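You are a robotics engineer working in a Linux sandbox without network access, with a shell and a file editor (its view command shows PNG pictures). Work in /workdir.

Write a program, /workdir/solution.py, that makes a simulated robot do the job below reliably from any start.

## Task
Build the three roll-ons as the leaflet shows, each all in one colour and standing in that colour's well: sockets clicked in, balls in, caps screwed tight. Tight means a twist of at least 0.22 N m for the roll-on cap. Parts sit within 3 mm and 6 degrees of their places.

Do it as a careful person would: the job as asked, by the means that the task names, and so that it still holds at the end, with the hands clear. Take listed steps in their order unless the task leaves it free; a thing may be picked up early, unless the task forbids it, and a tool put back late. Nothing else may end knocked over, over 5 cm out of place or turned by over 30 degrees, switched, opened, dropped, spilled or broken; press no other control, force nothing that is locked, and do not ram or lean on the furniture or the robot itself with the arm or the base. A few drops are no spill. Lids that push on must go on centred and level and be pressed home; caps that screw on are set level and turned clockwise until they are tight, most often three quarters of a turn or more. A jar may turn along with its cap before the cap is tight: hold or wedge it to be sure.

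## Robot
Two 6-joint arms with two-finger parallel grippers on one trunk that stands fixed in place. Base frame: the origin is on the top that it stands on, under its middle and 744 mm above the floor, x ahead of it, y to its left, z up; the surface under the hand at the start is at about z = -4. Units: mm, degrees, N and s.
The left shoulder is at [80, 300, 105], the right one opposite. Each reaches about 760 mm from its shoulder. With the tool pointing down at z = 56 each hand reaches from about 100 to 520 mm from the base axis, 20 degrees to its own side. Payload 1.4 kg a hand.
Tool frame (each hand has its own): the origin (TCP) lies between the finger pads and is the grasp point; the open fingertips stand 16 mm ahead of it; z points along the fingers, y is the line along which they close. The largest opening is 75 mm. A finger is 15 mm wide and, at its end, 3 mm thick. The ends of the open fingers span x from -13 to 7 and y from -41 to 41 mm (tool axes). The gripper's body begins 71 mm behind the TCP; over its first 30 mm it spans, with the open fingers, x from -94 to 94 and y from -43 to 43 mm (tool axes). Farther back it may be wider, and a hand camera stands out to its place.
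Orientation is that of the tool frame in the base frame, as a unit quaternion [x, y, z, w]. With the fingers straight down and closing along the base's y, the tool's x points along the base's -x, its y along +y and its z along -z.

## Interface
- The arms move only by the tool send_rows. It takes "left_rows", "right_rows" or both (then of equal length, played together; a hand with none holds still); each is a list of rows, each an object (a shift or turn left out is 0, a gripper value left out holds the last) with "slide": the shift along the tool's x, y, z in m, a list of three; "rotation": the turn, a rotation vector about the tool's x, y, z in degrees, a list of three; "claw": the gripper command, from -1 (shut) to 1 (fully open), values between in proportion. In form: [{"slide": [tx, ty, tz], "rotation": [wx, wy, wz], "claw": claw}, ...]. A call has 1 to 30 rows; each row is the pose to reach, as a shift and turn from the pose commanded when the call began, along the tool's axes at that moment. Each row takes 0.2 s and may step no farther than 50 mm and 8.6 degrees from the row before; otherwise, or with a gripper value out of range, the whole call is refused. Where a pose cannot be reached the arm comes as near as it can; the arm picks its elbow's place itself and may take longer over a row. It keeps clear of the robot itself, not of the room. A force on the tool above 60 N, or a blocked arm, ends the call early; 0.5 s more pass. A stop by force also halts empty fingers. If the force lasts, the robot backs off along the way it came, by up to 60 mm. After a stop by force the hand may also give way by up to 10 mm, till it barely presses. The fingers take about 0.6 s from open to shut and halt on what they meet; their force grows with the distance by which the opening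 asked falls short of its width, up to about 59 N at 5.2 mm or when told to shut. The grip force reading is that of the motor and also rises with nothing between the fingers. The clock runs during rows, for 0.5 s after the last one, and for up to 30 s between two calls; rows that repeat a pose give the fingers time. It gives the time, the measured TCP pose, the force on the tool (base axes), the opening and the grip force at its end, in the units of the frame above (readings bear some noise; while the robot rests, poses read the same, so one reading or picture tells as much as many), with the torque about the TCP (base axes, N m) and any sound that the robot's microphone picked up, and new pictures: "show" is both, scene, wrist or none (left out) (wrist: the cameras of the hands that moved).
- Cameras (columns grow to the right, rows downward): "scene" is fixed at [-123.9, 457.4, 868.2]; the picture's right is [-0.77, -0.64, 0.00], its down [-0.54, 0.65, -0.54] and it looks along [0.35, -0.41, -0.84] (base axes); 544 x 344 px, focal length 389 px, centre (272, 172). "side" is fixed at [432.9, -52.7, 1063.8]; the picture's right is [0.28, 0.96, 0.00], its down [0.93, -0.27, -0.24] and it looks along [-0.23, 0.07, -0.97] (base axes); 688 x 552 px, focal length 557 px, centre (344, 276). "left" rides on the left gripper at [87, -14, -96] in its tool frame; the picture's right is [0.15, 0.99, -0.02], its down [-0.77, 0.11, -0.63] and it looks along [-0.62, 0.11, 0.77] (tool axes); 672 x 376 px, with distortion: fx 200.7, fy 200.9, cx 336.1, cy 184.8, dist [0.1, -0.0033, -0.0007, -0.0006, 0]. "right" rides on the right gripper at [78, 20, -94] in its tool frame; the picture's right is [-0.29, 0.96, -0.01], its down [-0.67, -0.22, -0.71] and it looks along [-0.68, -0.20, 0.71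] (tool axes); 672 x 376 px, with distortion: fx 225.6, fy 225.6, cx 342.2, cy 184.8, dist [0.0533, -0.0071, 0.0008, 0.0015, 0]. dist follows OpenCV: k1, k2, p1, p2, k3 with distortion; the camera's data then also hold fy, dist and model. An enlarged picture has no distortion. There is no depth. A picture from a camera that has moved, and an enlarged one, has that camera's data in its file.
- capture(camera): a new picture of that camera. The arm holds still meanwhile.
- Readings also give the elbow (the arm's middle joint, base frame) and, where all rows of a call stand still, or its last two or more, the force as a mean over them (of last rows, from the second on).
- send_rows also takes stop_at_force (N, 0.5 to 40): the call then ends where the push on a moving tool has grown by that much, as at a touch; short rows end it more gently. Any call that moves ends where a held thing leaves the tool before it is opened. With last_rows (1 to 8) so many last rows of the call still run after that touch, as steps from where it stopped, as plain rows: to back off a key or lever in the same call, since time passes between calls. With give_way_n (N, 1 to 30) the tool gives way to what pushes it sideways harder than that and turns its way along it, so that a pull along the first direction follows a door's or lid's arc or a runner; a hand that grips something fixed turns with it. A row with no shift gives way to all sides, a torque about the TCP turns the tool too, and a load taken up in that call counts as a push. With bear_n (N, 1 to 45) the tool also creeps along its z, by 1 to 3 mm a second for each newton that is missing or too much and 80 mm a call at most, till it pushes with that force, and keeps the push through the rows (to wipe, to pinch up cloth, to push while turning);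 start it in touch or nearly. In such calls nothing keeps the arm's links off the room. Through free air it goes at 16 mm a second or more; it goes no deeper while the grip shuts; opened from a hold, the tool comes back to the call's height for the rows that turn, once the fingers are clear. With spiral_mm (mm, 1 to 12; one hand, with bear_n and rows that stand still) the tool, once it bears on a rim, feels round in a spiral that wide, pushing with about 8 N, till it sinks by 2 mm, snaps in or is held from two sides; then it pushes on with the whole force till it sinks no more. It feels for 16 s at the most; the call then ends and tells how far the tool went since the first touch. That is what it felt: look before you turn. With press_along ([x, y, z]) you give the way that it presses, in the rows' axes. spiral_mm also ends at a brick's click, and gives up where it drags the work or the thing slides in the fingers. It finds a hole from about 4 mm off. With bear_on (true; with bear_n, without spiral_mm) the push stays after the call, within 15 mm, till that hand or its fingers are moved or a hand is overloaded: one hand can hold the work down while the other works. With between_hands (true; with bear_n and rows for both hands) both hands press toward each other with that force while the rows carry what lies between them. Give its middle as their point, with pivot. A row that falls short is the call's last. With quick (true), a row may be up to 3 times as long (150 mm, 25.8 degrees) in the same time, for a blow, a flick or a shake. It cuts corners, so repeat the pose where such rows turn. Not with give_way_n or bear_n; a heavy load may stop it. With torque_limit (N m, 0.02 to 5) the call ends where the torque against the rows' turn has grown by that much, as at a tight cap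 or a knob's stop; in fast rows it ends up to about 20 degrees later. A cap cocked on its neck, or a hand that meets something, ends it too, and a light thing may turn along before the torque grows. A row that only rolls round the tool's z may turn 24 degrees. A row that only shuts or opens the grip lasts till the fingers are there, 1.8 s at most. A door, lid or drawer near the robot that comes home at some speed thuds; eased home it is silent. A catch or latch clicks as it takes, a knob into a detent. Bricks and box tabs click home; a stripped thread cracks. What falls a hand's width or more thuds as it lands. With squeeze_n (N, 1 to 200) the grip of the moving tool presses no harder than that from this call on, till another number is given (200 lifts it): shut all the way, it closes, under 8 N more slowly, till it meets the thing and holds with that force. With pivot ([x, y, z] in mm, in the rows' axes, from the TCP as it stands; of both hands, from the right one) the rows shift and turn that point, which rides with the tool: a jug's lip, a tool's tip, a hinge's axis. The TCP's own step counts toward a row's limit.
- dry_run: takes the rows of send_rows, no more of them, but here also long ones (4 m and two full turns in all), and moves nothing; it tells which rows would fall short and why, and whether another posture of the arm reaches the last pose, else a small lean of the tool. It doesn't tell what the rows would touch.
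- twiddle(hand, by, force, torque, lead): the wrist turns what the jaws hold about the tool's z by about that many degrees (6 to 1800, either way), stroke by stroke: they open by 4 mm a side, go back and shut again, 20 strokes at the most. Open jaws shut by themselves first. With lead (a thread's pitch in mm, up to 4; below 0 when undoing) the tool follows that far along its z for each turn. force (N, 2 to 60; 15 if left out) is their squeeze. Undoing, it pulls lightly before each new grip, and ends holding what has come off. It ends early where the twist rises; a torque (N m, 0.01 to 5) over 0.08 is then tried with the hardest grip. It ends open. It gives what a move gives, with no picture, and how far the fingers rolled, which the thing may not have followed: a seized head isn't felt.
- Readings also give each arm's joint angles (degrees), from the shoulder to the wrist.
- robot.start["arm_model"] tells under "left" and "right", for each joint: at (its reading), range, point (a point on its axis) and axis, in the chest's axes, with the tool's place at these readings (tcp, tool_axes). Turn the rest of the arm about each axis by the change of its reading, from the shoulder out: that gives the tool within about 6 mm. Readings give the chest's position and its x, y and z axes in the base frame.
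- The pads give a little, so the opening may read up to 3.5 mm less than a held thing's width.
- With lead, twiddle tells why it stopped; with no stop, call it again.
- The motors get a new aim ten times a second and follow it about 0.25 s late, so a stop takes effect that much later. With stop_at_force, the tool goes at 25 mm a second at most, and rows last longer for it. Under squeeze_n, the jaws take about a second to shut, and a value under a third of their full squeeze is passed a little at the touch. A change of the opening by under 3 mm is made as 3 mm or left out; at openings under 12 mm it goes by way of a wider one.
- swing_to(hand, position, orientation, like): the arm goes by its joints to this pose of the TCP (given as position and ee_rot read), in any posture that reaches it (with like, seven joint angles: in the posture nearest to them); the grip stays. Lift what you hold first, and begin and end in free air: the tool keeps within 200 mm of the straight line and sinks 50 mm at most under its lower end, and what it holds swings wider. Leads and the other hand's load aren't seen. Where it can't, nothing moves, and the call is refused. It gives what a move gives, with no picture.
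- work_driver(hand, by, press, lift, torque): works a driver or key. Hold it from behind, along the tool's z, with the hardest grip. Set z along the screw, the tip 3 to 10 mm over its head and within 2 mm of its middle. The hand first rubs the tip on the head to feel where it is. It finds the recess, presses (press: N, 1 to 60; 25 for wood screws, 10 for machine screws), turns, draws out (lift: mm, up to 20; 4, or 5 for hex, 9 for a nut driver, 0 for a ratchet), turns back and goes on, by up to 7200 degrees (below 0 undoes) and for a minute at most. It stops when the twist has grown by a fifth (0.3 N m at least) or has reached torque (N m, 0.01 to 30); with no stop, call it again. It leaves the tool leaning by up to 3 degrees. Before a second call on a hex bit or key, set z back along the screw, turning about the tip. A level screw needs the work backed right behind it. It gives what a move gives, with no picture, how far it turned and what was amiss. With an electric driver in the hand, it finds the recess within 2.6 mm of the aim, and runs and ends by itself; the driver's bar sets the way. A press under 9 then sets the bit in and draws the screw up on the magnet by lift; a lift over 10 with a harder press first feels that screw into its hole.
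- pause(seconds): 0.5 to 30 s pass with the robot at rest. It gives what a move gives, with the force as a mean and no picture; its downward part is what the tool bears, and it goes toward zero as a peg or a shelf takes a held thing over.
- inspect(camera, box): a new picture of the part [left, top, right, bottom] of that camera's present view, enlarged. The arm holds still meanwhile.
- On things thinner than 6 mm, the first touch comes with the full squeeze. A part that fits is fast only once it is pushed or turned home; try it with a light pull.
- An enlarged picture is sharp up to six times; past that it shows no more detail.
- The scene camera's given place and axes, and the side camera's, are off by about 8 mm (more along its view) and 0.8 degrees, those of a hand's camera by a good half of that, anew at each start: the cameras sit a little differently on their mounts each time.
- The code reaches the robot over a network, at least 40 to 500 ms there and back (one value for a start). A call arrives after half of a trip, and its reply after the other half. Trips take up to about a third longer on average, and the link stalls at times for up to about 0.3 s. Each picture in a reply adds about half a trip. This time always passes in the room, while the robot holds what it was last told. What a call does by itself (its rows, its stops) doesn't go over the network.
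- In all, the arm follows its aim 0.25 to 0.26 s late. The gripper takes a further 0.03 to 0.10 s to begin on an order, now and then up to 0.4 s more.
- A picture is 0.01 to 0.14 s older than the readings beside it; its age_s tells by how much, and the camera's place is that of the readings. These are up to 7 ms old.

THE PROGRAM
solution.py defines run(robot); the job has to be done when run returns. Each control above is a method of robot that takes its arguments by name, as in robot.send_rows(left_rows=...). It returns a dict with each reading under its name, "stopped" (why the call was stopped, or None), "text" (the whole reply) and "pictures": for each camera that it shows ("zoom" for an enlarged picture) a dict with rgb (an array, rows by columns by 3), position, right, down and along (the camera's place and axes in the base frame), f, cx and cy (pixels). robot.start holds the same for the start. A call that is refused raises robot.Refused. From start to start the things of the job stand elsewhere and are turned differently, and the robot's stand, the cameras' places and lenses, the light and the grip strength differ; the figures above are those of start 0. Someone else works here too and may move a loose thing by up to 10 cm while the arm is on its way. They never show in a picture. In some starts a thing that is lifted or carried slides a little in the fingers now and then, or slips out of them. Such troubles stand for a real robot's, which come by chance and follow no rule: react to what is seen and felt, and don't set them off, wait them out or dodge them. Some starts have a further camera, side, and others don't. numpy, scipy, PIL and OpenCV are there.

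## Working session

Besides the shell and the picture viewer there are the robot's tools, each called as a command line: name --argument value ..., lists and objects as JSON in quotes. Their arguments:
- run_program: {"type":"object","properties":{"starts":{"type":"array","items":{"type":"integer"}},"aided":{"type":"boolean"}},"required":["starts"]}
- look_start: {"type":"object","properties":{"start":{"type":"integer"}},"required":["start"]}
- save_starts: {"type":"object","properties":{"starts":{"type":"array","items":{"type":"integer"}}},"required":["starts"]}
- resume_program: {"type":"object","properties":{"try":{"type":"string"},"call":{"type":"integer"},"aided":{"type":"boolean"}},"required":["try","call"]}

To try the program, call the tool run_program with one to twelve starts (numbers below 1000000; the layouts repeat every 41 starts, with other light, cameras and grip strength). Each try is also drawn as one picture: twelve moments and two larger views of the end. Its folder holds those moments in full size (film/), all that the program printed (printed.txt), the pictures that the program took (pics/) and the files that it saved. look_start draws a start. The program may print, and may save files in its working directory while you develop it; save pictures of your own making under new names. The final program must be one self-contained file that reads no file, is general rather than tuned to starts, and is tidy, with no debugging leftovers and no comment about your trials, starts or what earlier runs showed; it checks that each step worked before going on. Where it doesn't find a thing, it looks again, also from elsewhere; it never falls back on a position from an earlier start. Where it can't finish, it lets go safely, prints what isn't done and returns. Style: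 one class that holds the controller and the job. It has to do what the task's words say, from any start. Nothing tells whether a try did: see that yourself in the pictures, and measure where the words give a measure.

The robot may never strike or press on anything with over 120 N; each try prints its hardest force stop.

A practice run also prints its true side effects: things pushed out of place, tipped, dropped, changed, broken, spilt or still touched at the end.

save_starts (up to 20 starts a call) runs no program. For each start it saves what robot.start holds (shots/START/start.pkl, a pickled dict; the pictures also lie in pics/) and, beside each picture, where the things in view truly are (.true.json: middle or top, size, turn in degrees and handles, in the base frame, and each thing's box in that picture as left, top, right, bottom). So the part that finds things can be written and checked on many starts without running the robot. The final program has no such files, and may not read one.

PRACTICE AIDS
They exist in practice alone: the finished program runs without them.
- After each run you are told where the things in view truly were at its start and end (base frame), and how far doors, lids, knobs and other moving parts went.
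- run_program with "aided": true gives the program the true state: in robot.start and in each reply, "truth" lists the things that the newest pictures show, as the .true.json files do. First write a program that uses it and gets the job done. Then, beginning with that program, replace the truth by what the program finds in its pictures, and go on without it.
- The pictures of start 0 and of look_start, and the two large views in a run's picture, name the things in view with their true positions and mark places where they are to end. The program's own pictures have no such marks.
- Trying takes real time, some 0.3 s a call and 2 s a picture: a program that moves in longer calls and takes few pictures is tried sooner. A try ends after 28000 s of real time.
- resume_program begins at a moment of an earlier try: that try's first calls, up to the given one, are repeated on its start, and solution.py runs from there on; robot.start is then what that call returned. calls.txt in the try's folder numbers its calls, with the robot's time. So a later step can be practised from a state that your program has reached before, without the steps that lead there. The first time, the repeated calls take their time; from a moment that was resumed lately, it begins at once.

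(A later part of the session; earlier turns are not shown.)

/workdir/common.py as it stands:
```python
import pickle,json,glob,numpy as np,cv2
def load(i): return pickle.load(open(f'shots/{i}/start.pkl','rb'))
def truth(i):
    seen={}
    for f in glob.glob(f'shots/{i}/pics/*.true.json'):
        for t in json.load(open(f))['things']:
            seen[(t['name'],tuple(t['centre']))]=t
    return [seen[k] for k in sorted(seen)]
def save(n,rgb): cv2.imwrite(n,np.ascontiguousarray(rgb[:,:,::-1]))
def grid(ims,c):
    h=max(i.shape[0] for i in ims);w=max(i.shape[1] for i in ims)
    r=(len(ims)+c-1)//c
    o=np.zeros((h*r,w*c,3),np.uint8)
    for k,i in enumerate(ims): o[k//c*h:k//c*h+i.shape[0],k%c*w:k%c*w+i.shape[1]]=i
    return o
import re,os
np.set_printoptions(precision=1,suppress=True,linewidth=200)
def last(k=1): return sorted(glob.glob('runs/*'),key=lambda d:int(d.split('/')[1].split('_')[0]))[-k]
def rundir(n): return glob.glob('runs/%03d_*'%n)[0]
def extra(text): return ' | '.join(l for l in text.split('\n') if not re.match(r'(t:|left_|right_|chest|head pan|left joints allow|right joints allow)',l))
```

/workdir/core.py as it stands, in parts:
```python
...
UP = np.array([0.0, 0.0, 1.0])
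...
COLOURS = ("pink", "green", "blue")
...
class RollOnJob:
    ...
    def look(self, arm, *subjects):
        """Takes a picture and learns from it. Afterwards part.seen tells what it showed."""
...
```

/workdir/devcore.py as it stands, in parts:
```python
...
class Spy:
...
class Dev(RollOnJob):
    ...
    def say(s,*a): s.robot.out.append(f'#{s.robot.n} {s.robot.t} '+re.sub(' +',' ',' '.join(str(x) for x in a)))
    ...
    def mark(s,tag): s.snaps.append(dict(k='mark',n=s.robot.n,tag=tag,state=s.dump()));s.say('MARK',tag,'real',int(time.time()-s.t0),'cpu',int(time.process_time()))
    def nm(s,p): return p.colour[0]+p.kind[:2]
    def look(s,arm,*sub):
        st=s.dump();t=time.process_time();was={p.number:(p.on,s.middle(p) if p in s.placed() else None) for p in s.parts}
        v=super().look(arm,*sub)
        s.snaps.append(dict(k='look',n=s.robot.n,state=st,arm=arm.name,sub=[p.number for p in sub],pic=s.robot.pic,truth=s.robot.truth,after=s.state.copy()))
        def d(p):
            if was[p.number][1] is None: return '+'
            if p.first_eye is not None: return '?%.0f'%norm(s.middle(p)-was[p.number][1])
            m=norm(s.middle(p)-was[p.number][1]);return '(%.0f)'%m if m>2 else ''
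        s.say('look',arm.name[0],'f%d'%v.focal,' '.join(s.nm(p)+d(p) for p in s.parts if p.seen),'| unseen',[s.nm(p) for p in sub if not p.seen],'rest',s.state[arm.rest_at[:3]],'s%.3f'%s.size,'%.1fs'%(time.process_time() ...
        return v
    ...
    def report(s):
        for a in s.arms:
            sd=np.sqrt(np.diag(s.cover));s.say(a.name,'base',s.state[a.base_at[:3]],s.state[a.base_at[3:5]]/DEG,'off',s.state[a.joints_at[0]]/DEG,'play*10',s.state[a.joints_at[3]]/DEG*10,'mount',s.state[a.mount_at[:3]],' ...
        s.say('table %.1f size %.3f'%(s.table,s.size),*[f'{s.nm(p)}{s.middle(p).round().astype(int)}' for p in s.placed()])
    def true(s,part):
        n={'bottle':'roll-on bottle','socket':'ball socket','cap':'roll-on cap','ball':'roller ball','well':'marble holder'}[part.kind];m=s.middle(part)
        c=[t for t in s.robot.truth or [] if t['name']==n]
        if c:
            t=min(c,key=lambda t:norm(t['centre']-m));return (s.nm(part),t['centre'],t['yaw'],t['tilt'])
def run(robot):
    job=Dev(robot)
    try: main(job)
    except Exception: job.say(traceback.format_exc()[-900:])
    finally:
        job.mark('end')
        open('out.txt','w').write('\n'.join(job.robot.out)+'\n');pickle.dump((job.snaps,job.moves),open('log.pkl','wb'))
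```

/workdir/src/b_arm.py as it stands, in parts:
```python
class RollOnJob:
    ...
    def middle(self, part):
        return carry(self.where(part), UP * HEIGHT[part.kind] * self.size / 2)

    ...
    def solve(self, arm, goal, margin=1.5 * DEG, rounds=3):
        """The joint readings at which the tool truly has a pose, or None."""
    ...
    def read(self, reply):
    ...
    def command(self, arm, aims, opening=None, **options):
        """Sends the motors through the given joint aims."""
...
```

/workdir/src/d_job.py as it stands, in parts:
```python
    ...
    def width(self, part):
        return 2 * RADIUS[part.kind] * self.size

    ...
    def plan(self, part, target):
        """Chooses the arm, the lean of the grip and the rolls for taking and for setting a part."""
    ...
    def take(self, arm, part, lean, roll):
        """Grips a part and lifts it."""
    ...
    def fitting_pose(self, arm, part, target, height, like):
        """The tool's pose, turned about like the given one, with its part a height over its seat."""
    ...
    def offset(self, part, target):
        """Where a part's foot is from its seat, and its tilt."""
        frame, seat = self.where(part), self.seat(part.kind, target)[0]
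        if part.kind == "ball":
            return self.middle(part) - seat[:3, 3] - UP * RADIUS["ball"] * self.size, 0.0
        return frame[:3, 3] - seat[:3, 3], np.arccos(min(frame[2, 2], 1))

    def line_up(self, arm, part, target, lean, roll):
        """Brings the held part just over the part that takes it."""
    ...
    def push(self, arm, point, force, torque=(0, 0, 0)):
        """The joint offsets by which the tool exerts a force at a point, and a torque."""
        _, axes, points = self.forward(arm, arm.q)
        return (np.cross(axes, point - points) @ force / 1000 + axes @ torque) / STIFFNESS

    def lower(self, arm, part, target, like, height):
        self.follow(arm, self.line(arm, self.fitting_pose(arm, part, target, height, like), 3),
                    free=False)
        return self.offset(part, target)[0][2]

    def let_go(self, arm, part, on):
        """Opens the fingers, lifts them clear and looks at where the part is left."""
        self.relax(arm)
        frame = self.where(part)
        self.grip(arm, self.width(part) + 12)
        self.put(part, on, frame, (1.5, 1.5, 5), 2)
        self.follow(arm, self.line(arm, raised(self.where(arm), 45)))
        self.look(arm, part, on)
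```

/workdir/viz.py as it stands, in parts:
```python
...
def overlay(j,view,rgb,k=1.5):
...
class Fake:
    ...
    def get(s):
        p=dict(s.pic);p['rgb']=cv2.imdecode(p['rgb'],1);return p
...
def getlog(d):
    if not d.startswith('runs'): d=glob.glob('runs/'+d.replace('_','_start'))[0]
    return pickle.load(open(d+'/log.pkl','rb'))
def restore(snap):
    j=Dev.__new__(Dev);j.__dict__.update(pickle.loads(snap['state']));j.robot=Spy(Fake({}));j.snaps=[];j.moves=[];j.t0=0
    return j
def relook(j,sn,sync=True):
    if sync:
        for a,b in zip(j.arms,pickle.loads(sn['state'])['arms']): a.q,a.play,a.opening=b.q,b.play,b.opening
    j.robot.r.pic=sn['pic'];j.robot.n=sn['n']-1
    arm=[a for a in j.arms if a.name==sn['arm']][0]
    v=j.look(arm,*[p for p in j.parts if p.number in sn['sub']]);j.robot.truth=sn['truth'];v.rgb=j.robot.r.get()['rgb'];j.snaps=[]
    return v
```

```bash
cd /workdir && tail -n +15 runs/012_start5/out.txt | cut -c1-200 | sed 's/| unseen \[\]//'
```

```text
#36 77.4 look l f217 pbo gso(2) bso pca bca  rest [ 0.2 -0.2 -0.1] s0.994 0.3s
#36 77.4 left base [ 9.8 -0.4 -0.3] [-0.1 -1.2] off [-0.3 -0.1 0.3 2. -0.6 0.8] play*10 [-1.3 -0.5 -0.2 -0.9 -0.9 0.3] mount [ 2.5 5.2 -3.8] +- [1.2 1.6 1.3] drag*10 [2.3 5.7 6. 4.2 2.9 3.6]
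#36 77.4 right base [-11. -3.6 -1.1] [-0.1 -0.5] off [ 0.4 -0.1 -0. -3. -0.2 4.3] play*10 [-1. -0.2 -0.2 -0.1 -0.8 -0.4] mount [-2. 1.5 3.4] +- [1.1 1.5 1.3] drag*10 [2.2 6.2 6.1 3.8 2.9 3.8]
#36 77.4 table -0.5 size 0.994 pwe[ 347 -100 14] gwe[339 -20 14] bwe[332 60 14] pbo[360 214 38] gbo[ 449 -319 38] bbo[ 450 -377 38] pso[273 207 16] gso[223 365 16] bso[227 298 16] wba[ 312 -257 21] wb
#36 77.4 MARK surveyed real 56 cpu 11
#36 77.4 plan pbo left 55.0 [ 16. -30.] [16. 0.]
#39 84.6 look l f217 gwe bwe pbo bca  rest [ 0.1 0.5 -0.1] s0.994 0.2s
#42 88.7 look l f731 pbo  rest [-0.3 0. 0. ] s0.993 0.1s
#47 95.6 look l f736 pbo  rest [0. 0. 0.] s0.993 0.1s
#47 95.6 w 45.9 46.07917527025047 ('pbo', [364.0, 214.0, 62.0], -5.0, 0)
#49 102.2 look l f473 pwe gwe pbo wba wba  rest [ 0.2 0.3 -0.2] s0.996 0.5s
#49 102.2  off pbo [-1. 4.8 38.7] tilt 0.3 F [-4.3 5.2 -2.5] w 45.9
#56 111.4 look l f502 pwe gwe pbo wba  rest [ 0.5 0.6 -0.3] s0.997 0.6s
#56 111.4  off pbo [-0.1 1.4 23.8] tilt 0.1 F [-3.2 2.4 -1.9] w 45.9
#61 117.6 look l f499 pwe gwe pbo wba wba  rest [ 0.1 0.2 -0. ] s0.997 0.3s
#61 117.6  off pbo [-0. -0.7 23.4] tilt 0.0 F [ 1. 0.2 -1. ] w 45.9
#61 117.6 ('pbo', [349.0, -102.0, 65.0], -13.0, 1)
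#62 121.3  off pbo [ 0.3 -0.6 0.8] tilt 0.1 F [ 3.2 -4.1 2.8] w 45.9
#66 126.5 look l f692 pwe gwe pbo  rest [-0. 0.6 -0.5] s0.997 0.2s
#66 126.5  off pbo [-0.4 -0.1 0.8] tilt 0.2
#66 126.5 ('pbo', [348.0, -102.0, 42.0], -13.0, 0)
#66 126.5 MARK pink real 102 cpu 14
#66 126.5 plan gbo right 58.4 [ 0. 75.] [0. 0.]
#70 140.8 look r f256 gbo bbo wba gca  rest [ 0.2 0.1 -0.2] s0.997 0.2s
#73 144.9 look r f746 gbo bbo  rest [-0.4 0.2 -0.1] s0.997 0.2s
#77 150.7 look r f740 gbo  rest [0. 0. 0.] s0.997 0.2s
#77 150.7 w 45.6 46.26164011913705 ('gbo', [450.0, -323.0, 59.0], -147.0, 0)
#79 156.8 look r f513 pwe gwe bwe pbo gbo  rest [ 0.4 -0.1 0.2] s0.997 0.3s
#79 156.8  off gbo [ 2. -0.5 39.5] tilt 2.6 F [-0.5 -1.9 0.8] w 45.6
#83 161.7 look r f551 pwe gwe bwe pbo gbo  rest [0. 0.3 0.2] s0.997 0.2s
#83 161.7  off gbo [ 0.2 1. 24.5] tilt 0.2 F [ 0.9 -0.9 -0.7] w 45.6
#89 169.0 look r f557 pwe gwe bwe pbo gbo  rest [-0.3 -0.3 -0.2] s0.996 0.3s
#89 169.0  off gbo [ 0.9 -0.3 24.4] tilt 0.0 F [-3.5 -3.8 -2.2] w 45.6
#92 172.4 look r f560 pwe gwe bwe pbo gbo  rest [-0.1 -0.3 0.3] s0.996 0.3s
#92 172.4  off gbo [-0.1 -0.7 24. ] tilt 0.2 F [1.8 0.6 0.2] w 45.6
#92 172.4 ('gbo', [341.0, -21.0, 65.0], -174.0, 1)
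#93 176.2  off gbo [-0.6 -0.6 0.8] tilt 0.1 F [3. 1.5 1.7] w 45.6
#97 181.4 look r f752 pwe gwe bwe pbo gbo  rest [-0.1 1.4 -0. ] s0.997 0.2s
#97 181.4  off gbo [-1. 0. 0.9] tilt 0.2
#97 181.4 ('gbo', [341.0, -22.0, 42.0], 180.0, 0)
#97 181.4 MARK green real 149 cpu 18
#97 181.4 plan bbo right 57.1 [8. 0.] [8. 0.]
#101 190.4 look r f256 bbo  rest [-0.2 -0.4 -0. ] s0.996 0.2s
#104 194.7 look r f709 bbo  rest [-0.1 -0.7 -0.2] s0.996 0.2s
#110 203.2 look r f687 bbo(3)  rest [0. 0. 0.] s0.996 0.2s
#110 203.2 w 45.6 46.2185087328314 ('bbo', [451.0, -378.0, 61.0], -178.0, 0)
#112 210.0 look r f501 gwe bwe gbo bbo(2) pso  rest [ 0.3 1.1 -0.1] s0.996 0.3s
#112 210.0  off bbo [-4. 0.4 39.6] tilt 0.8 F [-2.3 -3.6 -1.9] w 45.6
#119 218.9 look r f509 gwe bwe gbo bbo  rest [ 0.2 -0. -0.1] s0.997 0.2s
#119 218.9  off bbo [ 1.1 -0.8 26.8] tilt 0.4 F [0. 0.4 0.4] w 45.6
#126 227.3 look r f504 gwe bwe gbo bbo  rest [ 0.5 0.7 -0.1] s0.997 0.2s
#126 227.3  off bbo [-0.4 1.1 26.8] tilt 0.5 F [-2.7 -3.5 -0.7] w 45.6
#129 230.7 look r f508 gwe bwe gbo bbo  rest [0.1 0.7 0.1] s0.997 0.2s
#129 230.7  off bbo [ 0.2 0.7 24.5] tilt 0.2 F [1. 1.9 0.1] w 45.6
#129 230.7 ('bbo', [335.0, 60.0, 66.0], -114.0, 1)
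#130 234.4  off bbo [-0.7 -0.9 0.8] tilt 0.2 F [1.4 3.7 3.3] w 45.6
#134 239.4 look r f740 gwe bwe gbo bbo  rest [ 0.2 -0.2 0.2] s0.997 0.2s
#134 239.4  off bbo [-0.8 -0.8 0.8] tilt 0.4
#134 239.4 ('bbo', [334.0, 58.0, 42.0], -106.0, 0)
#134 239.4 MARK blue real 208 cpu 22
#134 239.4 left base [10.9 -0.5 -5.5] [-0.2 -1.2] off [-0.4 0.1 -0. 3.1 -0.6 0.6] play*10 [-0.9 -0.1 0.3 -0.5 -0.6 0.1] mount [ 2.6 6. -4.7] +- [1.1 1. 0.7] drag*10 [2. 7.6 4.7 2.3 1.7 2.9]
#134 239.4 right base [-12.4 -4.2 -0.8] [-0. -0.5] off [ 0.4 0.1 -0.2 -2.8 -0.1 4.5] play*10 [-1.4 -0.2 -0.1 -0.6 -1.1 -0.2] mount [-2.5 2.1 3.2] +- [1. 0.7 0.7] drag*10 [2. 7.1 2.6 2.1 2.4 4.3]
#134 239.4 table 0.3 size 0.997 pwe[ 347 -100 15] pbo[ 347 -100 44] gwe[340 -20 15] gbo[339 -19 44] bwe[332 60 15] bbo[331 59 44] pso[273 207 17] gso[223 366 17] bso[227 299 17] wba[ 312 -258 22] wba[
#138 249.9 look l f1028 pso  rest [ 0.4 -0. 0.5] s0.997 0.1s
#140 252.7 look l f863 pso  rest [-0.3 -0.1 0.5] s0.997 0.2s
#142 257.8 look l f1089 pso  rest [-0.2 0.4 0.3] s0.997 0.1s
#144 261.4 look l f1207 gso  rest [ 0.3 0.4 -0.8] s0.998 0.1s
#146 264.1 look l f1052 gso bso  rest [ 0.3 -0.4 -0.2] s0.998 0.2s
#148 269.1 look l f847 gso  rest [-0.1 0.4 -0. ] s0.998 0.2s
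#150 274.2 look l f1015 bso  rest [0.2 0.1 0.1] s0.998 0.1s
#152 277.2 look l f882 gso bso  rest [ 0.3 -0.4 0.2] s0.998 0.2s
#154 282.2 look l f883 bso  rest [-0.5 0.6 -0.2] s0.998 0.2s
#154 282.2 MARK end real 235 cpu 24
```

```bash
cd /workdir && python3 - <<'E'
from viz import *
sn=[s for s in getlog('012_5')[0] if s['k']=='look' and s['n'] in (42,61,66,92,110,138,140,144,150)]
ims=[]
for s in sn:
    j=restore(s);v=relook(j,s);ims.append(overlay(j,v,v.rgb,1.0))
save('tmp/a.png',grid(ims,3))
E
```

```text
(no output)
```

View /workdir/tmp/a.png

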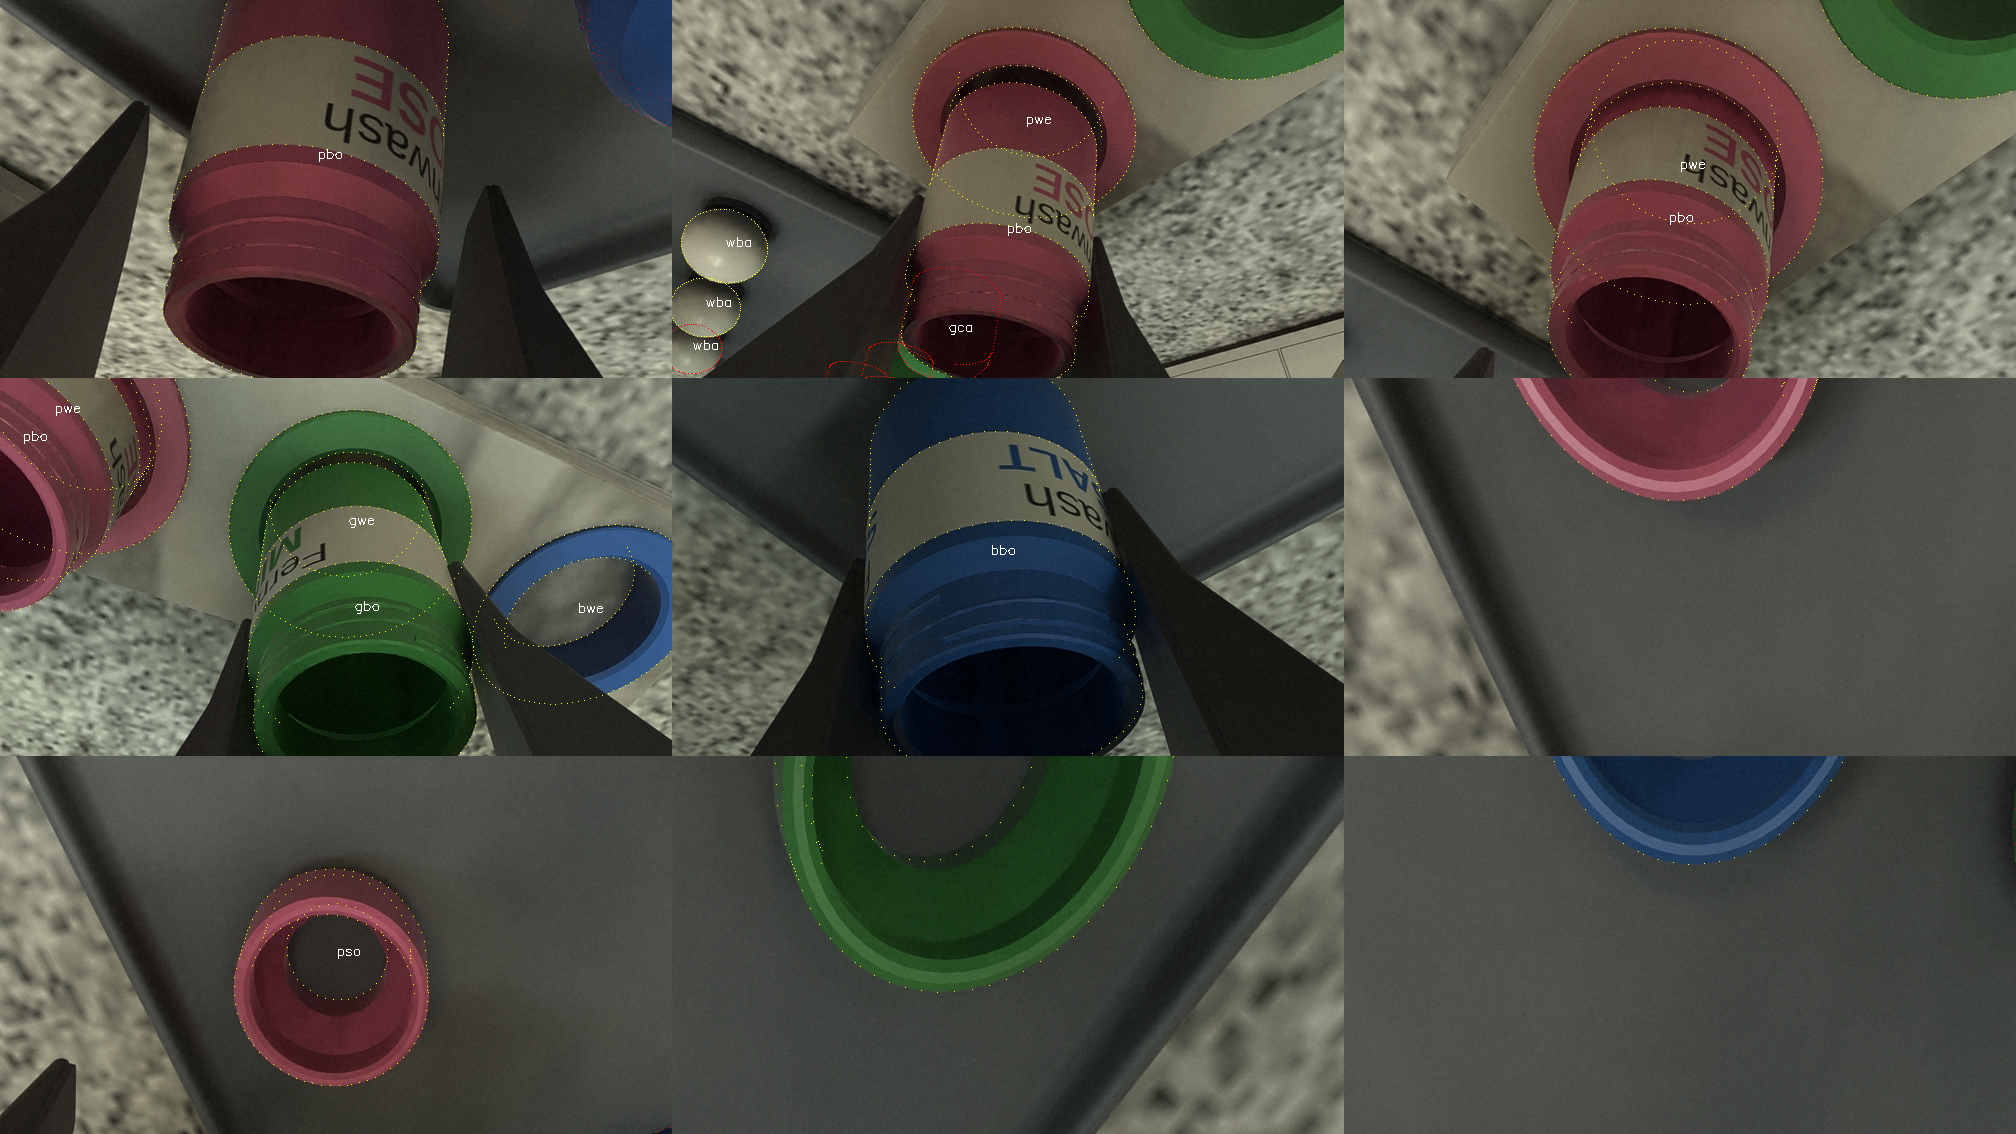

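```bash
cd /workdir && cat > mk.sh <<'E'
#!/bin/bash
# mk.sh [main.py [run_start tag]]
cd /workdir/src; cat a_head.py b_arm.py c_see.py d_job.py e_run.py > ../core.py
if [ -n "$1" ]; then cat ../core.py dev.py $1 > ../solution.py; else cp ../core.py ../solution.py; fi
cat ../core.py dev.py > ../devcore.py
cd ..
if [ -n "$2" ]; then python3 - $2 $3 <<'P'
import sys,base64,zlib
from viz import *
sn=[s for s in getlog(sys.argv[1])[0] if s.get('tag')==sys.argv[2]][-1]
open('solution.py','a').write('\nSTATE=%r\nN0=%d\n'%(base64.b64encode(zlib.compress(sn['state'])),sn['n']));print('resume at call',sn['n'])
P
fi
python3 -m py_compile solution.py
E
python3 - <<'E'
p='src/dev.py';s=open(p).read()
s=s.replace('''    job=Dev(robot)
''','''    if 'STATE' in globals():
        import base64,zlib
        job=Dev.__new__(Dev);job.__dict__.update(pickle.loads(zlib.decompress(base64.b64decode(STATE))));job.robot=Spy(robot);job.robot.n=N0;job.snaps=[];job.moves=[];job.t0=time.time();job.heard=''
    else: job=Dev(robot)
''')
s=s.replace("np.sqrt(np.diag(s.cover))","np.sqrt(abs(np.diag(s.cover)))")
s=s.replace("""'| unseen',[s.nm(p) for p in sub if not p.seen],'rest'""","""*['UNSEEN '+s.nm(p) for p in sub if not p.seen],'|'""")
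open(p,'w').write(s)
p='src/d_job.py';s=open(p).read()
s=s.replace('''    def let_go(self''','''    def bear(self, arm, q, point, force, torque=(0, 0, 0), rows=3):
        """Aims at the joint angles q, and gradually exerts a force at a point and a torque."""
        aim = q + arm.bias + self.push(arm, point, force, torque)
        self.command(arm, list(np.linspace(arm.aim_q, aim, rows + 1)[1:]))

    def let_go(self''')
open(p,'w').write(s)
E
cat > src/m3.py <<'E'
def fetch(s,part,target):
    for k in range(3):
        try:
            p=s.plan(part,target);a=p.arm
            s.take(a,part,*p.take);s.say('w',a.opening,'%.1f'%s.width(part),s.true(part));break
        except RuntimeError as e: s.say('ERR',e)
    for k in range(3):
        try: like=s.line_up(a,part,target,*p.set_down);s.say(s.true(part));break
        except RuntimeError as e: s.say('ERR',e)
    return a,like
def main(s):
    for c in COLOURS:
        part,target=s.part('socket',c),s.part('bottle',c)
        a,like=fetch(s,part,target);s.mark('s_over_'+c)
        s.lower(a,part,target,like,0)
        q=s.solve(a,s.fitting_pose(a,part,target,0,like));s.heard=''
        for f in (6,12,18,24,30,36,42):
            s.bear(a,q,s.middle(part),-UP*f);s.say('f',f);s.offset(part,target)
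            if 'click' in s.heard: break
        s.let_go(a,part,target);s.offset(part,target);s.say(s.true(part))
        s.mark('s_'+c)
    for c,part in zip(COLOURS,[p for p in s.parts if p.kind=='ball']):
        target=s.part('socket',c)
        a,like=fetch(s,part,target);s.mark('b_over_'+c)
        s.lower(a,part,target,like,0);s.look(a,part);s.say(s.true(part))
        q=s.solve(a,s.fitting_pose(a,part,target,0,like));s.heard=''
        for f in (6,12,18,24):
            s.bear(a,q,s.middle(part),-UP*f);s.say('f',f);s.offset(part,target)
            if 'click' in s.heard: break
        s.let_go(a,part,target);s.offset(part,target);s.say(s.true(part))
        s.mark('b_'+c)
E
./mk.sh m3.py 012_5 blue
```

```text
resume at call 134
```

resume_program --try "012_start5" --call 134 --aided true

```text
start 5: the program ran to its end; ended at 597 s after 208 calls; force stops 0; side effects: none; picture: runs/013_start5/film.png
truly, at the start (base frame, mm): marble holder middle [341.0, -21.0, 13.0], turned 95.0 degrees; roll-on bottle middle [363.0, 214.0, 38.0], turned -3.0 degrees; roller ball middle [312.0, -259.0, 20.0], turned 29.0 degrees; roll-on bottle middle [449.0, -322.0, 38.0], turned -147.0 degrees; roller ball middle [327.0, -335.0, 20.0], turned -22.0 degrees; roll-on bottle middle [449.0, -381.0, 38.0], turned -178.0 degrees; roller ball middle [342.0, -411.0, 20.0], turned -71.0 degrees; ball socket middle [276.0, 207.0, 15.0], turned -83.0 degrees; roll-on cap middle [353.0, 364.0, 27.0], turned 103.0 degrees; ball socket middle [227.0, 366.0, 15.0], turned 126.0 degrees; roll-on cap middle [416.0, -220.0, 27.0], turned 14.0 degrees; ball socket middle [230.0, 300.0, 15.0], turned -88.0 degrees; roll-on cap middle [360.0, 291.0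, 27.0], turned -96.0 degrees; parts tray middle [384.0, -324.0, 6.0], turned -79.0 degrees; parts tray middle [307.0, 293.0, 6.0], turned -83.0 degrees; roll-on set leaflet middle [641.0, -36.0, 131.0], turned -85.0 degrees
truly, at the end (base frame, mm): marble holder middle [342.0, -22.0, 13.0], turned 95.0 degrees; roll-on bottle middle [349.0, -103.0, 42.0], turned -13.0 degrees; roller ball middle [349.0, -104.0, 96.0], turned 54.0 degrees; roll-on bottle middle [342.0, -22.0, 42.0], turned 177.0 degrees; roller ball middle [341.0, -23.0, 96.0], turned 32.0 degrees; roll-on bottle middle [334.0, 59.0, 42.0], turned -106.0 degrees; roller ball middle [334.0, 59.0, 97.0], turned 2.0 degrees; ball socket middle [349.0, -103.0, 81.0], turned -114.0 degrees; roll-on cap middle [353.0, 364.0, 27.0], turned 103.0 degrees; ball socket middle [342.0, -22.0, 81.0], turned 27.0 degrees; roll-on cap middle [416.0, -220.0, 27.0], turned 14.0 degrees; ball socket middle [334.0, 59.0, 81.0], turned -129.0 degrees; roll-on cap middle [360.0, 291.0, 27.0], turned -96.0 degrees; parts tray middle [307.0, 293.0, 6.0], turned -83.0 degrees; roll-on set leaflet middle [641.0, -36.0, 131.0], turned -85.0 degrees; parts tray middle [384.0, -324.0, 6.0], turned -79.0 degrees
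```

```bash
cd /workdir && ls runs | tail -2; cat runs/013*/out.txt | cut -c1-200
```

```text
012_start5
013_start5
#134 0 plan pso left 55.9 [24. 0.] [24. 0.]
#137 249.8 look l f217 gwe gbo pso bso pca bca | [-0.2 -0.2 -0. ] s0.997 1.7s
#140 255.1 look l f718 pso bca | [ 0. -0.1 -0.5] s0.997 0.1s
#143 259.2 look l f719 pso bca | [ 0.5 -0.2 -0.1] s0.997 0.2s
#143 259.2 w 40.6 40.9 ('pso', [277.0, 208.0, 41.0], -83.0, 0)
#145 265.4 look l f425 pwe pbo pso(2) wba wba wba | [ 0.6 0.8 -0.4] s0.997 0.4s
#145 265.4  off pso [ 0.1 1.5 26.1] tilt 0.4 F [-1.9 4.1 -1.7] w 40.6
#152 274.3 look l f423 pwe gwe pbo gbo pso wba wba | [ 1. 0.6 -0.2] s0.998 0.8s
#152 274.3  off pso [-1.1 0.1 12.6] tilt 0.2 F [ 2. -2.1 0.8] w 40.6
#158 282.1 look l f423 pwe gwe pbo gbo pso wba wba wba | [ 0.5 -0.4 -0.6] s0.998 0.3s
#158 282.1  off pso [-1.1 -0.6 12. ] tilt 0.1 F [-3.1 2.7 -0.7] w 40.6
#163 288.2 look l f423 pwe gwe pbo gbo pso wba wba | [ 0.5 -0.3 -0.2] s0.998 0.7s
#163 288.2  off pso [ 0.2 -0. 11.2] tilt 0.1 F [ 2.6 -2.8 0.8] w 40.6
#163 288.2 ('pso', [349.0, -103.0, 92.0], -114.0, 0)
#163 288.2 MARK s_over_pink real 60 cpu 6
#164 291.4  off pso [ 0. -1. 7.8] tilt 1.0 F [ 2.5 -3.1 5.2] w 40.6
#165 292.9 f 6
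#165 292.9  off pso [-1. -1.6 5.6] tilt 0.8 F [1. 0. 6.1] w 40.6
#166 294.5 f 12
#166 294.5  off pso [-2.4 0.3 2.8] tilt 0.3 F [-2. 2.9 10.1] w 40.6
#167 296.1 f 18
#167 296.1  off pso [-3.8 1.6 0.2] tilt 0.8 F [-2.3 2.6 15.8] w 40.6
#168 297.7 f 24
#168 297.7  off pso [-5.2 3. -2.9] tilt 1.6 F [-0.6 0.5 22.1] w 40.6
#169 299.1 f 30
#169 299.1  off pso [-6.1 3.2 -9.4] tilt 2.3 F [-0.1 1.3 25. ] w 40.6
#170 300.6 f 36
#170 300.6  off pso [ -7.5 2.8 -11.2] tilt 2.6 F [ 0.7 -0.5 30.4] w 40.6
#171 302.1 TEXT heard: snap
#171 302.1 f 42
#171 302.1  off pso [ -8.2 3.2 -17. ] tilt 3.0 F [-2.5 2.7 35.4] w 40.6
#175 308.6 look l f680 pwe pbo pso(3) wba gca | [ 0.4 0.4 -0.5] s0.998 0.2s
#175 308.6  off pso [-0.4 0.3 0.7] tilt 1.1
#175 308.6 ('pso', [349.0, -103.0, 81.0], -114.0, 0)
#175 308.6 MARK s_pink real 97 cpu 7
#175 308.6 plan gso left 60.3 [ 8. 15.] [8. 0.]
#178 318.8 look l f217 gso bso bca | [ 0. 0.1 -0.5] s0.998 0.3s
#181 322.6 look l f793 gso | [ 0.1 0.8 -0.2] s0.998 0.1s
#185 328.1 look l f792 gso(3) | [0. 0. 0.] s0.998 0.1s
#185 328.1 w 40.0 40.9 ('gso', [226.0, 365.0, 40.0], 116.0, 6)
#187 335.0 look l f487 pwe gwe bwe pbo gbo bbo pso gso wba | [0.9 0.2 0.1] s0.998 0.3s
#187 335.0  off gso [-0.9 -2. 28. ] tilt 2.2 F [-1.1 0.6 -0.3] w 40.0
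#192 341.2 look l f529 pwe gwe bwe pbo gbo bbo pso gso | [ 0.6 -0.6 0.2] s0.997 0.5s
#192 341.2  off gso [-0.6 -1. 12.6] tilt 0.1 F [ 0.5 -1.4 0.9] w 40.0
#199 349.9 look l f529 pwe gwe bwe pbo gbo bbo pso gso | [ 0.4 0.3 -0.5] s0.997 0.5s
#199 349.9  off gso [ 1.3 0.5 13.3] tilt 0.3 F [-3.2 4.2 -2.5] w 40.0
#206 358.6 look l f542 pwe gwe bwe pbo gbo bbo pso gso | [ 0.4 0.4 -0.4] s0.997 0.4s
#206 358.6  off gso [-0.4 1. 11.9] tilt 0.1 F [-0.9 1.5 -1.6] w 40.0
#209 362.1 look l f539 pwe gwe bwe pbo gbo bbo pso gso | [ 0.2 0.2 -0.1] s0.997 0.4s
#209 362.1  off gso [-0.3 -0.1 11.8] tilt 0.0 F [-2.4 1.7 -0.9] w 40.0
#209 362.1 ('gso', [341.0, -21.0, 94.0], 30.0, 0)
#209 362.1 MARK s_over_green real 174 cpu 11
#210 364.9  off gso [-0.5 0.5 7.6] tilt 0.9 F [0.7 0. 1.4] w 40.0
#211 366.5 f 6
#211 366.5  off gso [-1.4 -0.5 6.1] tilt 0.7 F [0.6 0.8 5.4] w 40.0
#212 368.0 f 12
#212 368.0  off gso [-1.2 0. 4.5] tilt 0.3 F [-3.1 3.7 9.2] w 40.0
#213 369.6 f 18
#213 369.6  off gso [-1. 0. 3.2] tilt 0.4 F [-1.2 1.5 15.9] w 40.0
#214 371.1 f 24
#214 371.1  off gso [ 0. -1.5 0. ] tilt 0.3 F [ 0.1 0.6 21.4] w 40.0
#215 372.6 f 30
#215 372.6  off gso [-0.6 -1.5 -1.9] tilt 0.3 F [-2.9 3.2 24.5] w 40.0
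#216 374.2 f 36
#216 374.2  off gso [-0.9 -0.3 -8. ] tilt 0.9 F [-1.3 3.6 30.3] w 40.0
#217 375.7 TEXT heard: snap
#217 375.7 f 42
#217 375.7  off gso [ -0.7 -0.3 -12.8] tilt 1.4 F [-2.1 3.8 33.1] w 40.0
#221 381.2 look l f724 pwe gwe pbo gbo pso gso(2) | [ 1.1 -0.3 0.7] s0.997 0.3s
#221 381.2  off gso [-0.2 0.1 0.2] tilt 0.2
#221 381.2 ('gso', [342.0, -23.0, 81.0], 27.0, 0)
#221 381.2 MARK s_green real 210 cpu 12
#221 381.2 plan bso left 63.1 [0. 0.] [0. 0.]
#224 391.2 look l f217 bso pca bca | [ 0. -0.2 0. ] s0.997 0.3s
#227 395.0 look l f722 bso | [ 0.3 -0.1 -0.3] s0.997 0.1s
#230 399.3 look l f729 bso | [0. 0. 0.] s0.997 0.2s
#230 399.3 w 40.6 40.9 ('bso', [233.0, 299.0, 40.0], -88.0, 0)
#232 405.0 look l f555 pwe gwe bwe pbo gbo bbo pso gso bso | [0.2 0.5 0.3] s0.996 0.4s
#232 405.0  off bso [-0.3 -0.3 23. ] tilt 0.5 F [-1.2 0.7 0.3] w 40.6
#234 407.4 look l f573 gwe bwe gbo bbo gso bso | [-0.1 0.2 0.2] s0.996 0.4s
#234 407.4  off bso [-0.4 -0.3 12.5] tilt 0.3 F [0.5 0.4 0.8] w 40.6
#234 407.4 ('bso', [333.0, 58.0, 95.0], -128.0, 1)
#234 407.4 MARK s_over_blue real 238 cpu 15
#235 410.4  off bso [-0.5 0.2 5.9] tilt 0.1 F [-0.2 -0.8 7.1] w 40.6
#236 411.9 f 6
#236 411.9  off bso [-0.9 -0.3 5.3] tilt 0.1 F [0.1 0. 8.6] w 40.6
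#237 413.4 f 12
#237 413.4  off bso [ 0.4 -0.8 3.8] tilt 0.3 F [ 1. -1.3 14.3] w 40.6
#238 414.9 f 18
#238 414.9  off bso [ 0.6 -1.3 1.7] tilt 0.3 F [ 2.8 -1.8 20.6] w 40.6
#239 416.3 f 24
#239 416.3  off bso [-0.1 -1.4 0.2] tilt 0.1 F [ 1.2 -0.3 25.1] w 40.6
#240 417.8 f 30
#240 417.8  off bso [-0.6 -0.5 -1.9] tilt 0.1 F [-1.7 0.9 26.6] w 40.6
#241 419.3 TEXT heard: snap
#241 419.3 f 36
#241 419.3  off bso [ -1. 0.2 -10.2] tilt 1.0 F [-1. -0.6 31.4] w 40.6
#242 420.8 f 42
#242 420.8  off bso [ -1.3 -0.4 -11.2] tilt 1.1 F [-1.3 1. 33.7] w 40.6
#246 426.3 look l f766 gwe bwe gbo bbo gso bso | [-0.7 -0.5 0.8] s0.996 0.4s
#246 426.3  off bso [-0.1 0.1 -1.3] tilt 1.5
#246 426.3 ('bso', [334.0, 58.0, 81.0], -129.0, 0)
#246 426.3 MARK s_blue real 276 cpu 15
#246 426.3 plan wba right 59.7 [0. 0.] [8. 0.]
#250 438.3 look r f256 pwe pbo pso wba wba wba gca | [ 1.3 0.7 -0.8] s0.996 0.4s
#253 442.6 look r f619 wba wba | [0.1 0.4 0.3] s0.996 0.2s
#257 449.1 look r f627 wba wba | [-0.5 -0. 0.3] s0.996 0.2s
#257 449.1 w 32.9 33.9 ('wba', [313.0, -259.0, 42.0], 29.0, 0)
#259 453.3 look r f412 pwe gwe bwe pbo gbo bbo pso gso bso wba(2) gca | [-0.8 2.3 -0.3] s0.997 0.4s
#259 453.3  off wba [ 2.2 1. 35.3] tilt 0.0 F [-1.3 -0.9 -0.5] w 32.9
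#266 462.4 look r f414 pwe gwe bwe pbo gbo bbo pso gso bso wba gca | [-0.7 2. -0.5] s0.998 0.5s
#266 462.4  off wba [ 0.4 0.3 25.1] tilt 0.0 F [2.7 1.2 1.4] w 32.9
#266 462.4 ('wba', [349.0, -104.0, 116.0], 55.0, 8)
#266 462.4 MARK b_over_pink real 308 cpu 21
#267 466.3  off wba [-0.2 -0.2 10.5] tilt 0.0 F [2.2 1.1 6. ] w 32.9
#268 466.3 look r f634 pwe gwe pbo gbo pso gso wba | [ 0.4 1.9 -0.6] s0.998 0.4s
#268 466.3 ('wba', [348.0, -104.0, 102.0], 55.0, 9)
#269 468.7 f 6
#269 468.7  off wba [-0.5 -0.7 10.3] tilt 0.0 F [-1.9 -1.6 8.3] w 32.9
#270 470.2 f 12
#270 470.2  off wba [-0.5 -0.8 9.9] tilt 0.0 F [ 0.6 -0.4 14.9] w 32.9
#271 471.7 f 18
#271 471.7  off wba [-0.6 -0.7 9.4] tilt 0.0 F [-1. 0. 21.5] w 32.9
#272 473.2 f 24
#272 473.2  off wba [-1.4 -1.7 7. ] tilt 0.0 F [-0.6 -0.3 26.1] w 32.9
#276 478.1 look r f717 pwe gwe pbo gbo pso gso wba(4) | [ 0.4 1.7 -0.6] s0.998 0.4s
#276 478.1  off wba [ 0. -0.3 7.3] tilt 0.0
#276 478.1 ('wba', [349.0, -104.0, 96.0], 54.0, 9)
#276 478.1 MARK b_pink real 342 cpu 22
#276 478.1 plan wba right 59.2 [0. 0.] [8. 0.]
#279 488.1 look r f256 wba wba gca | [0.5 0.1 0.1] s0.998 0.2s
#282 492.3 look r f665 wba | [0.3 0. 0.2] s0.998 0.2s
#288 501.1 look r f665 wba wba | [-0.2 0.1 0.3] s0.998 0.2s
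#288 501.1 w 32.9 33.9 ('wba', [328.0, -336.0, 44.0], -20.0, 1)
#290 507.2 look r f429 pwe gwe bwe pbo gbo bbo pso gso bso wba wba bca | [-0.6 1.2 0.1] s0.997 0.5s
#290 507.2  off wba [-2.8 -0.8 34.5] tilt 0.0 F [0.9 1.6 0.6] w 32.9
#294 512.4 look r f427 pwe gwe bwe pbo gbo bbo pso gso bso wba wba | [-0.1 0.7 0.1] s0.997 0.6s
#294 512.4  off wba [-0.3 -1. 23.7] tilt 0.0 F [ 0.5 0.6 -0.6] w 32.9
#301 521.1 look r f422 pwe gwe bwe pbo gbo bbo pso gso bso wba wba bca | [-0.6 0.8 -0. ] s0.997 0.5s
#301 521.1  off wba [ 0.5 0.7 24.2] tilt 0.0 F [ 0.3 -0.8 -0.8] w 32.9
#301 521.1 ('wba', [342.0, -22.0, 115.0], 32.0, 8)
#301 521.1 MARK b_over_green real 381 cpu 28
#302 525.1  off wba [-1.2 -1. 10.3] tilt 0.0 F [2.7 3.2 4.7] w 32.9
#303 525.1 look r f659 gwe bwe gbo bbo gso bso wba | [-1.1 0.9 -0.1] s0.997 0.3s
#303 525.1 ('wba', [340.0, -24.0, 101.0], 32.0, 9)
#304 527.5 f 6
#304 527.5  off wba [-1.2 -0.5 9.7] tilt 0.0 F [1.1 1. 9.8] w 32.9
#305 529.0 f 12
#305 529.0  off wba [-1.1 -0.4 9.2] tilt 0.0 F [ 0.7 0.9 15.6] w 32.9
#306 530.5 f 18
#306 530.5  off wba [-0.9 -0.6 8.7] tilt 0.0 F [ 0.7 1.2 21.1] w 32.9
#307 532.0 f 24
#307 532.0  off wba [-1.9 0.2 8.2] tilt 0.0 F [-1.7 -2.3 24.8] w 32.9
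#311 537.3 look r f727 bwe bbo bso UNSEEN wba UNSEEN gso | [-0.9 -0.3 0.4] s0.997 1.8s
#311 537.3  off wba [-2.1 1.1 10.5] tilt 0.0
#311 537.3 ('wba', [341.0, -23.0, 96.0], 32.0, 9)
#311 537.3 MARK b_green real 426 cpu 30
#311 537.3 plan wba right 58.4 [0. 0.] [16. 0.]
#314 548.7 look r f256 wba | [ 0.6 -0.2 0.1] s0.997 0.2s
#317 552.8 look r f728 wba | [ 0.4 -0.2 -0.2] s0.997 0.2s
#320 557.8 look r f728 wba | [0. 0. 0.] s0.997 0.2s
#320 557.8 w 32.9 33.9 ('wba', [347.0, -413.0, 44.0], -71.0, 1)
#322 565.0 look r f403 bwe bbo bso wba pca bca | [-0.9 -0.1 0.3] s0.996 1.3s
#322 565.0  off wba [-1.7 -0.5 34.9] tilt 0.0 F [-3.5 -3.2 -1.3] w 32.9
#329 575.1 look r f403 bwe bbo bso wba pca bca | [-0.8 -0.3 0.2] s0.996 1.3s
#329 575.1  off wba [ 0.9 -0.2 23.6] tilt 0.0 F [2. 2. 1.3] w 32.9
#332 579.5 look r f403 bwe bbo bso wba pca bca | [-0.4 0.1 -0.1] s0.996 1.1s
#332 579.5  off wba [-0.2 -0.1 24.2] tilt 0.0 F [-1.3 -2.1 -1.4] w 32.9
#332 579.5 ('wba', [333.0, 58.0, 115.0], 2.0, 16)
#332 579.5 MARK b_over_blue real 463 cpu 37
#333 584.1  off wba [-0.2 -0.1 11.3] tilt 0.0 F [2. 2.2 4. ] w 32.9
#334 584.1 look r f695 bwe bbo bso bca UNSEEN wba | [-0.2 0.1 -0.2] s0.996 0.3s
#334 584.1 ('wba', [333.0, 58.0, 103.0], 2.0, 17)
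#335 586.5 f 6
#335 586.5  off wba [-0.3 -0.2 10.2] tilt 0.0 F [-3.4 -4.4 5.8] w 32.9
#336 588.0 f 12
#336 588.0  off wba [ 0.2 -1. 9.7] tilt 0.0 F [-0.4 -0.3 13.8] w 32.9
#337 589.4 f 18
#337 589.4  off wba [ 0.4 -1.1 8.8] tilt 0.0 F [-2.4 -1.7 18.9] w 32.9
#338 590.9 f 24
#338 590.9  off wba [ 0.1 -2.1 5.2] tilt 0.0 F [-3.3 -3. 24. ] w 32.9
#342 595.8 look r f688 bca UNSEEN wba UNSEEN bso | [ 0.2 -0. 0.2] s0.996 0.8s
#342 595.8  off wba [ 0.6 -0.2 11.2] tilt 0.0
#342 595.8 ('wba', [334.0, 59.0, 97.0], 2.0, 17)
#342 595.8 MARK b_blue real 509 cpu 38
#342 595.8 MARK end real 509 cpu 38
```

```bash
cd /workdir && cat > sh.py <<'E'
# sh.py run n n n ... : re-run those looks from their logged states and show overlays
from viz import *; import sys
want=list(map(int,sys.argv[2:]));ims=[]
for s in getlog(sys.argv[1])[0]:
    if s['k']=='look' and s['n'] in want:
        j=restore(s);v=relook(j,s);print(j.robot.out[-1]);rgb=np.uint8(255*(v.rgb/255.)**0.7)
        im=overlay(j,v,rgb,1.0 if len(want)>2 else 1.4);cv2.putText(im,str(s['n']),(5,20),0,0.7,(0,255,255),2);ims.append(im)
save('tmp/a.png',grid(ims,min(len(ims),2 if len(ims)<5 else 3)))
E
python3 sh.py 013_5 181 209 221 276 303 311 >/dev/null
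```

```text
(no output)
```

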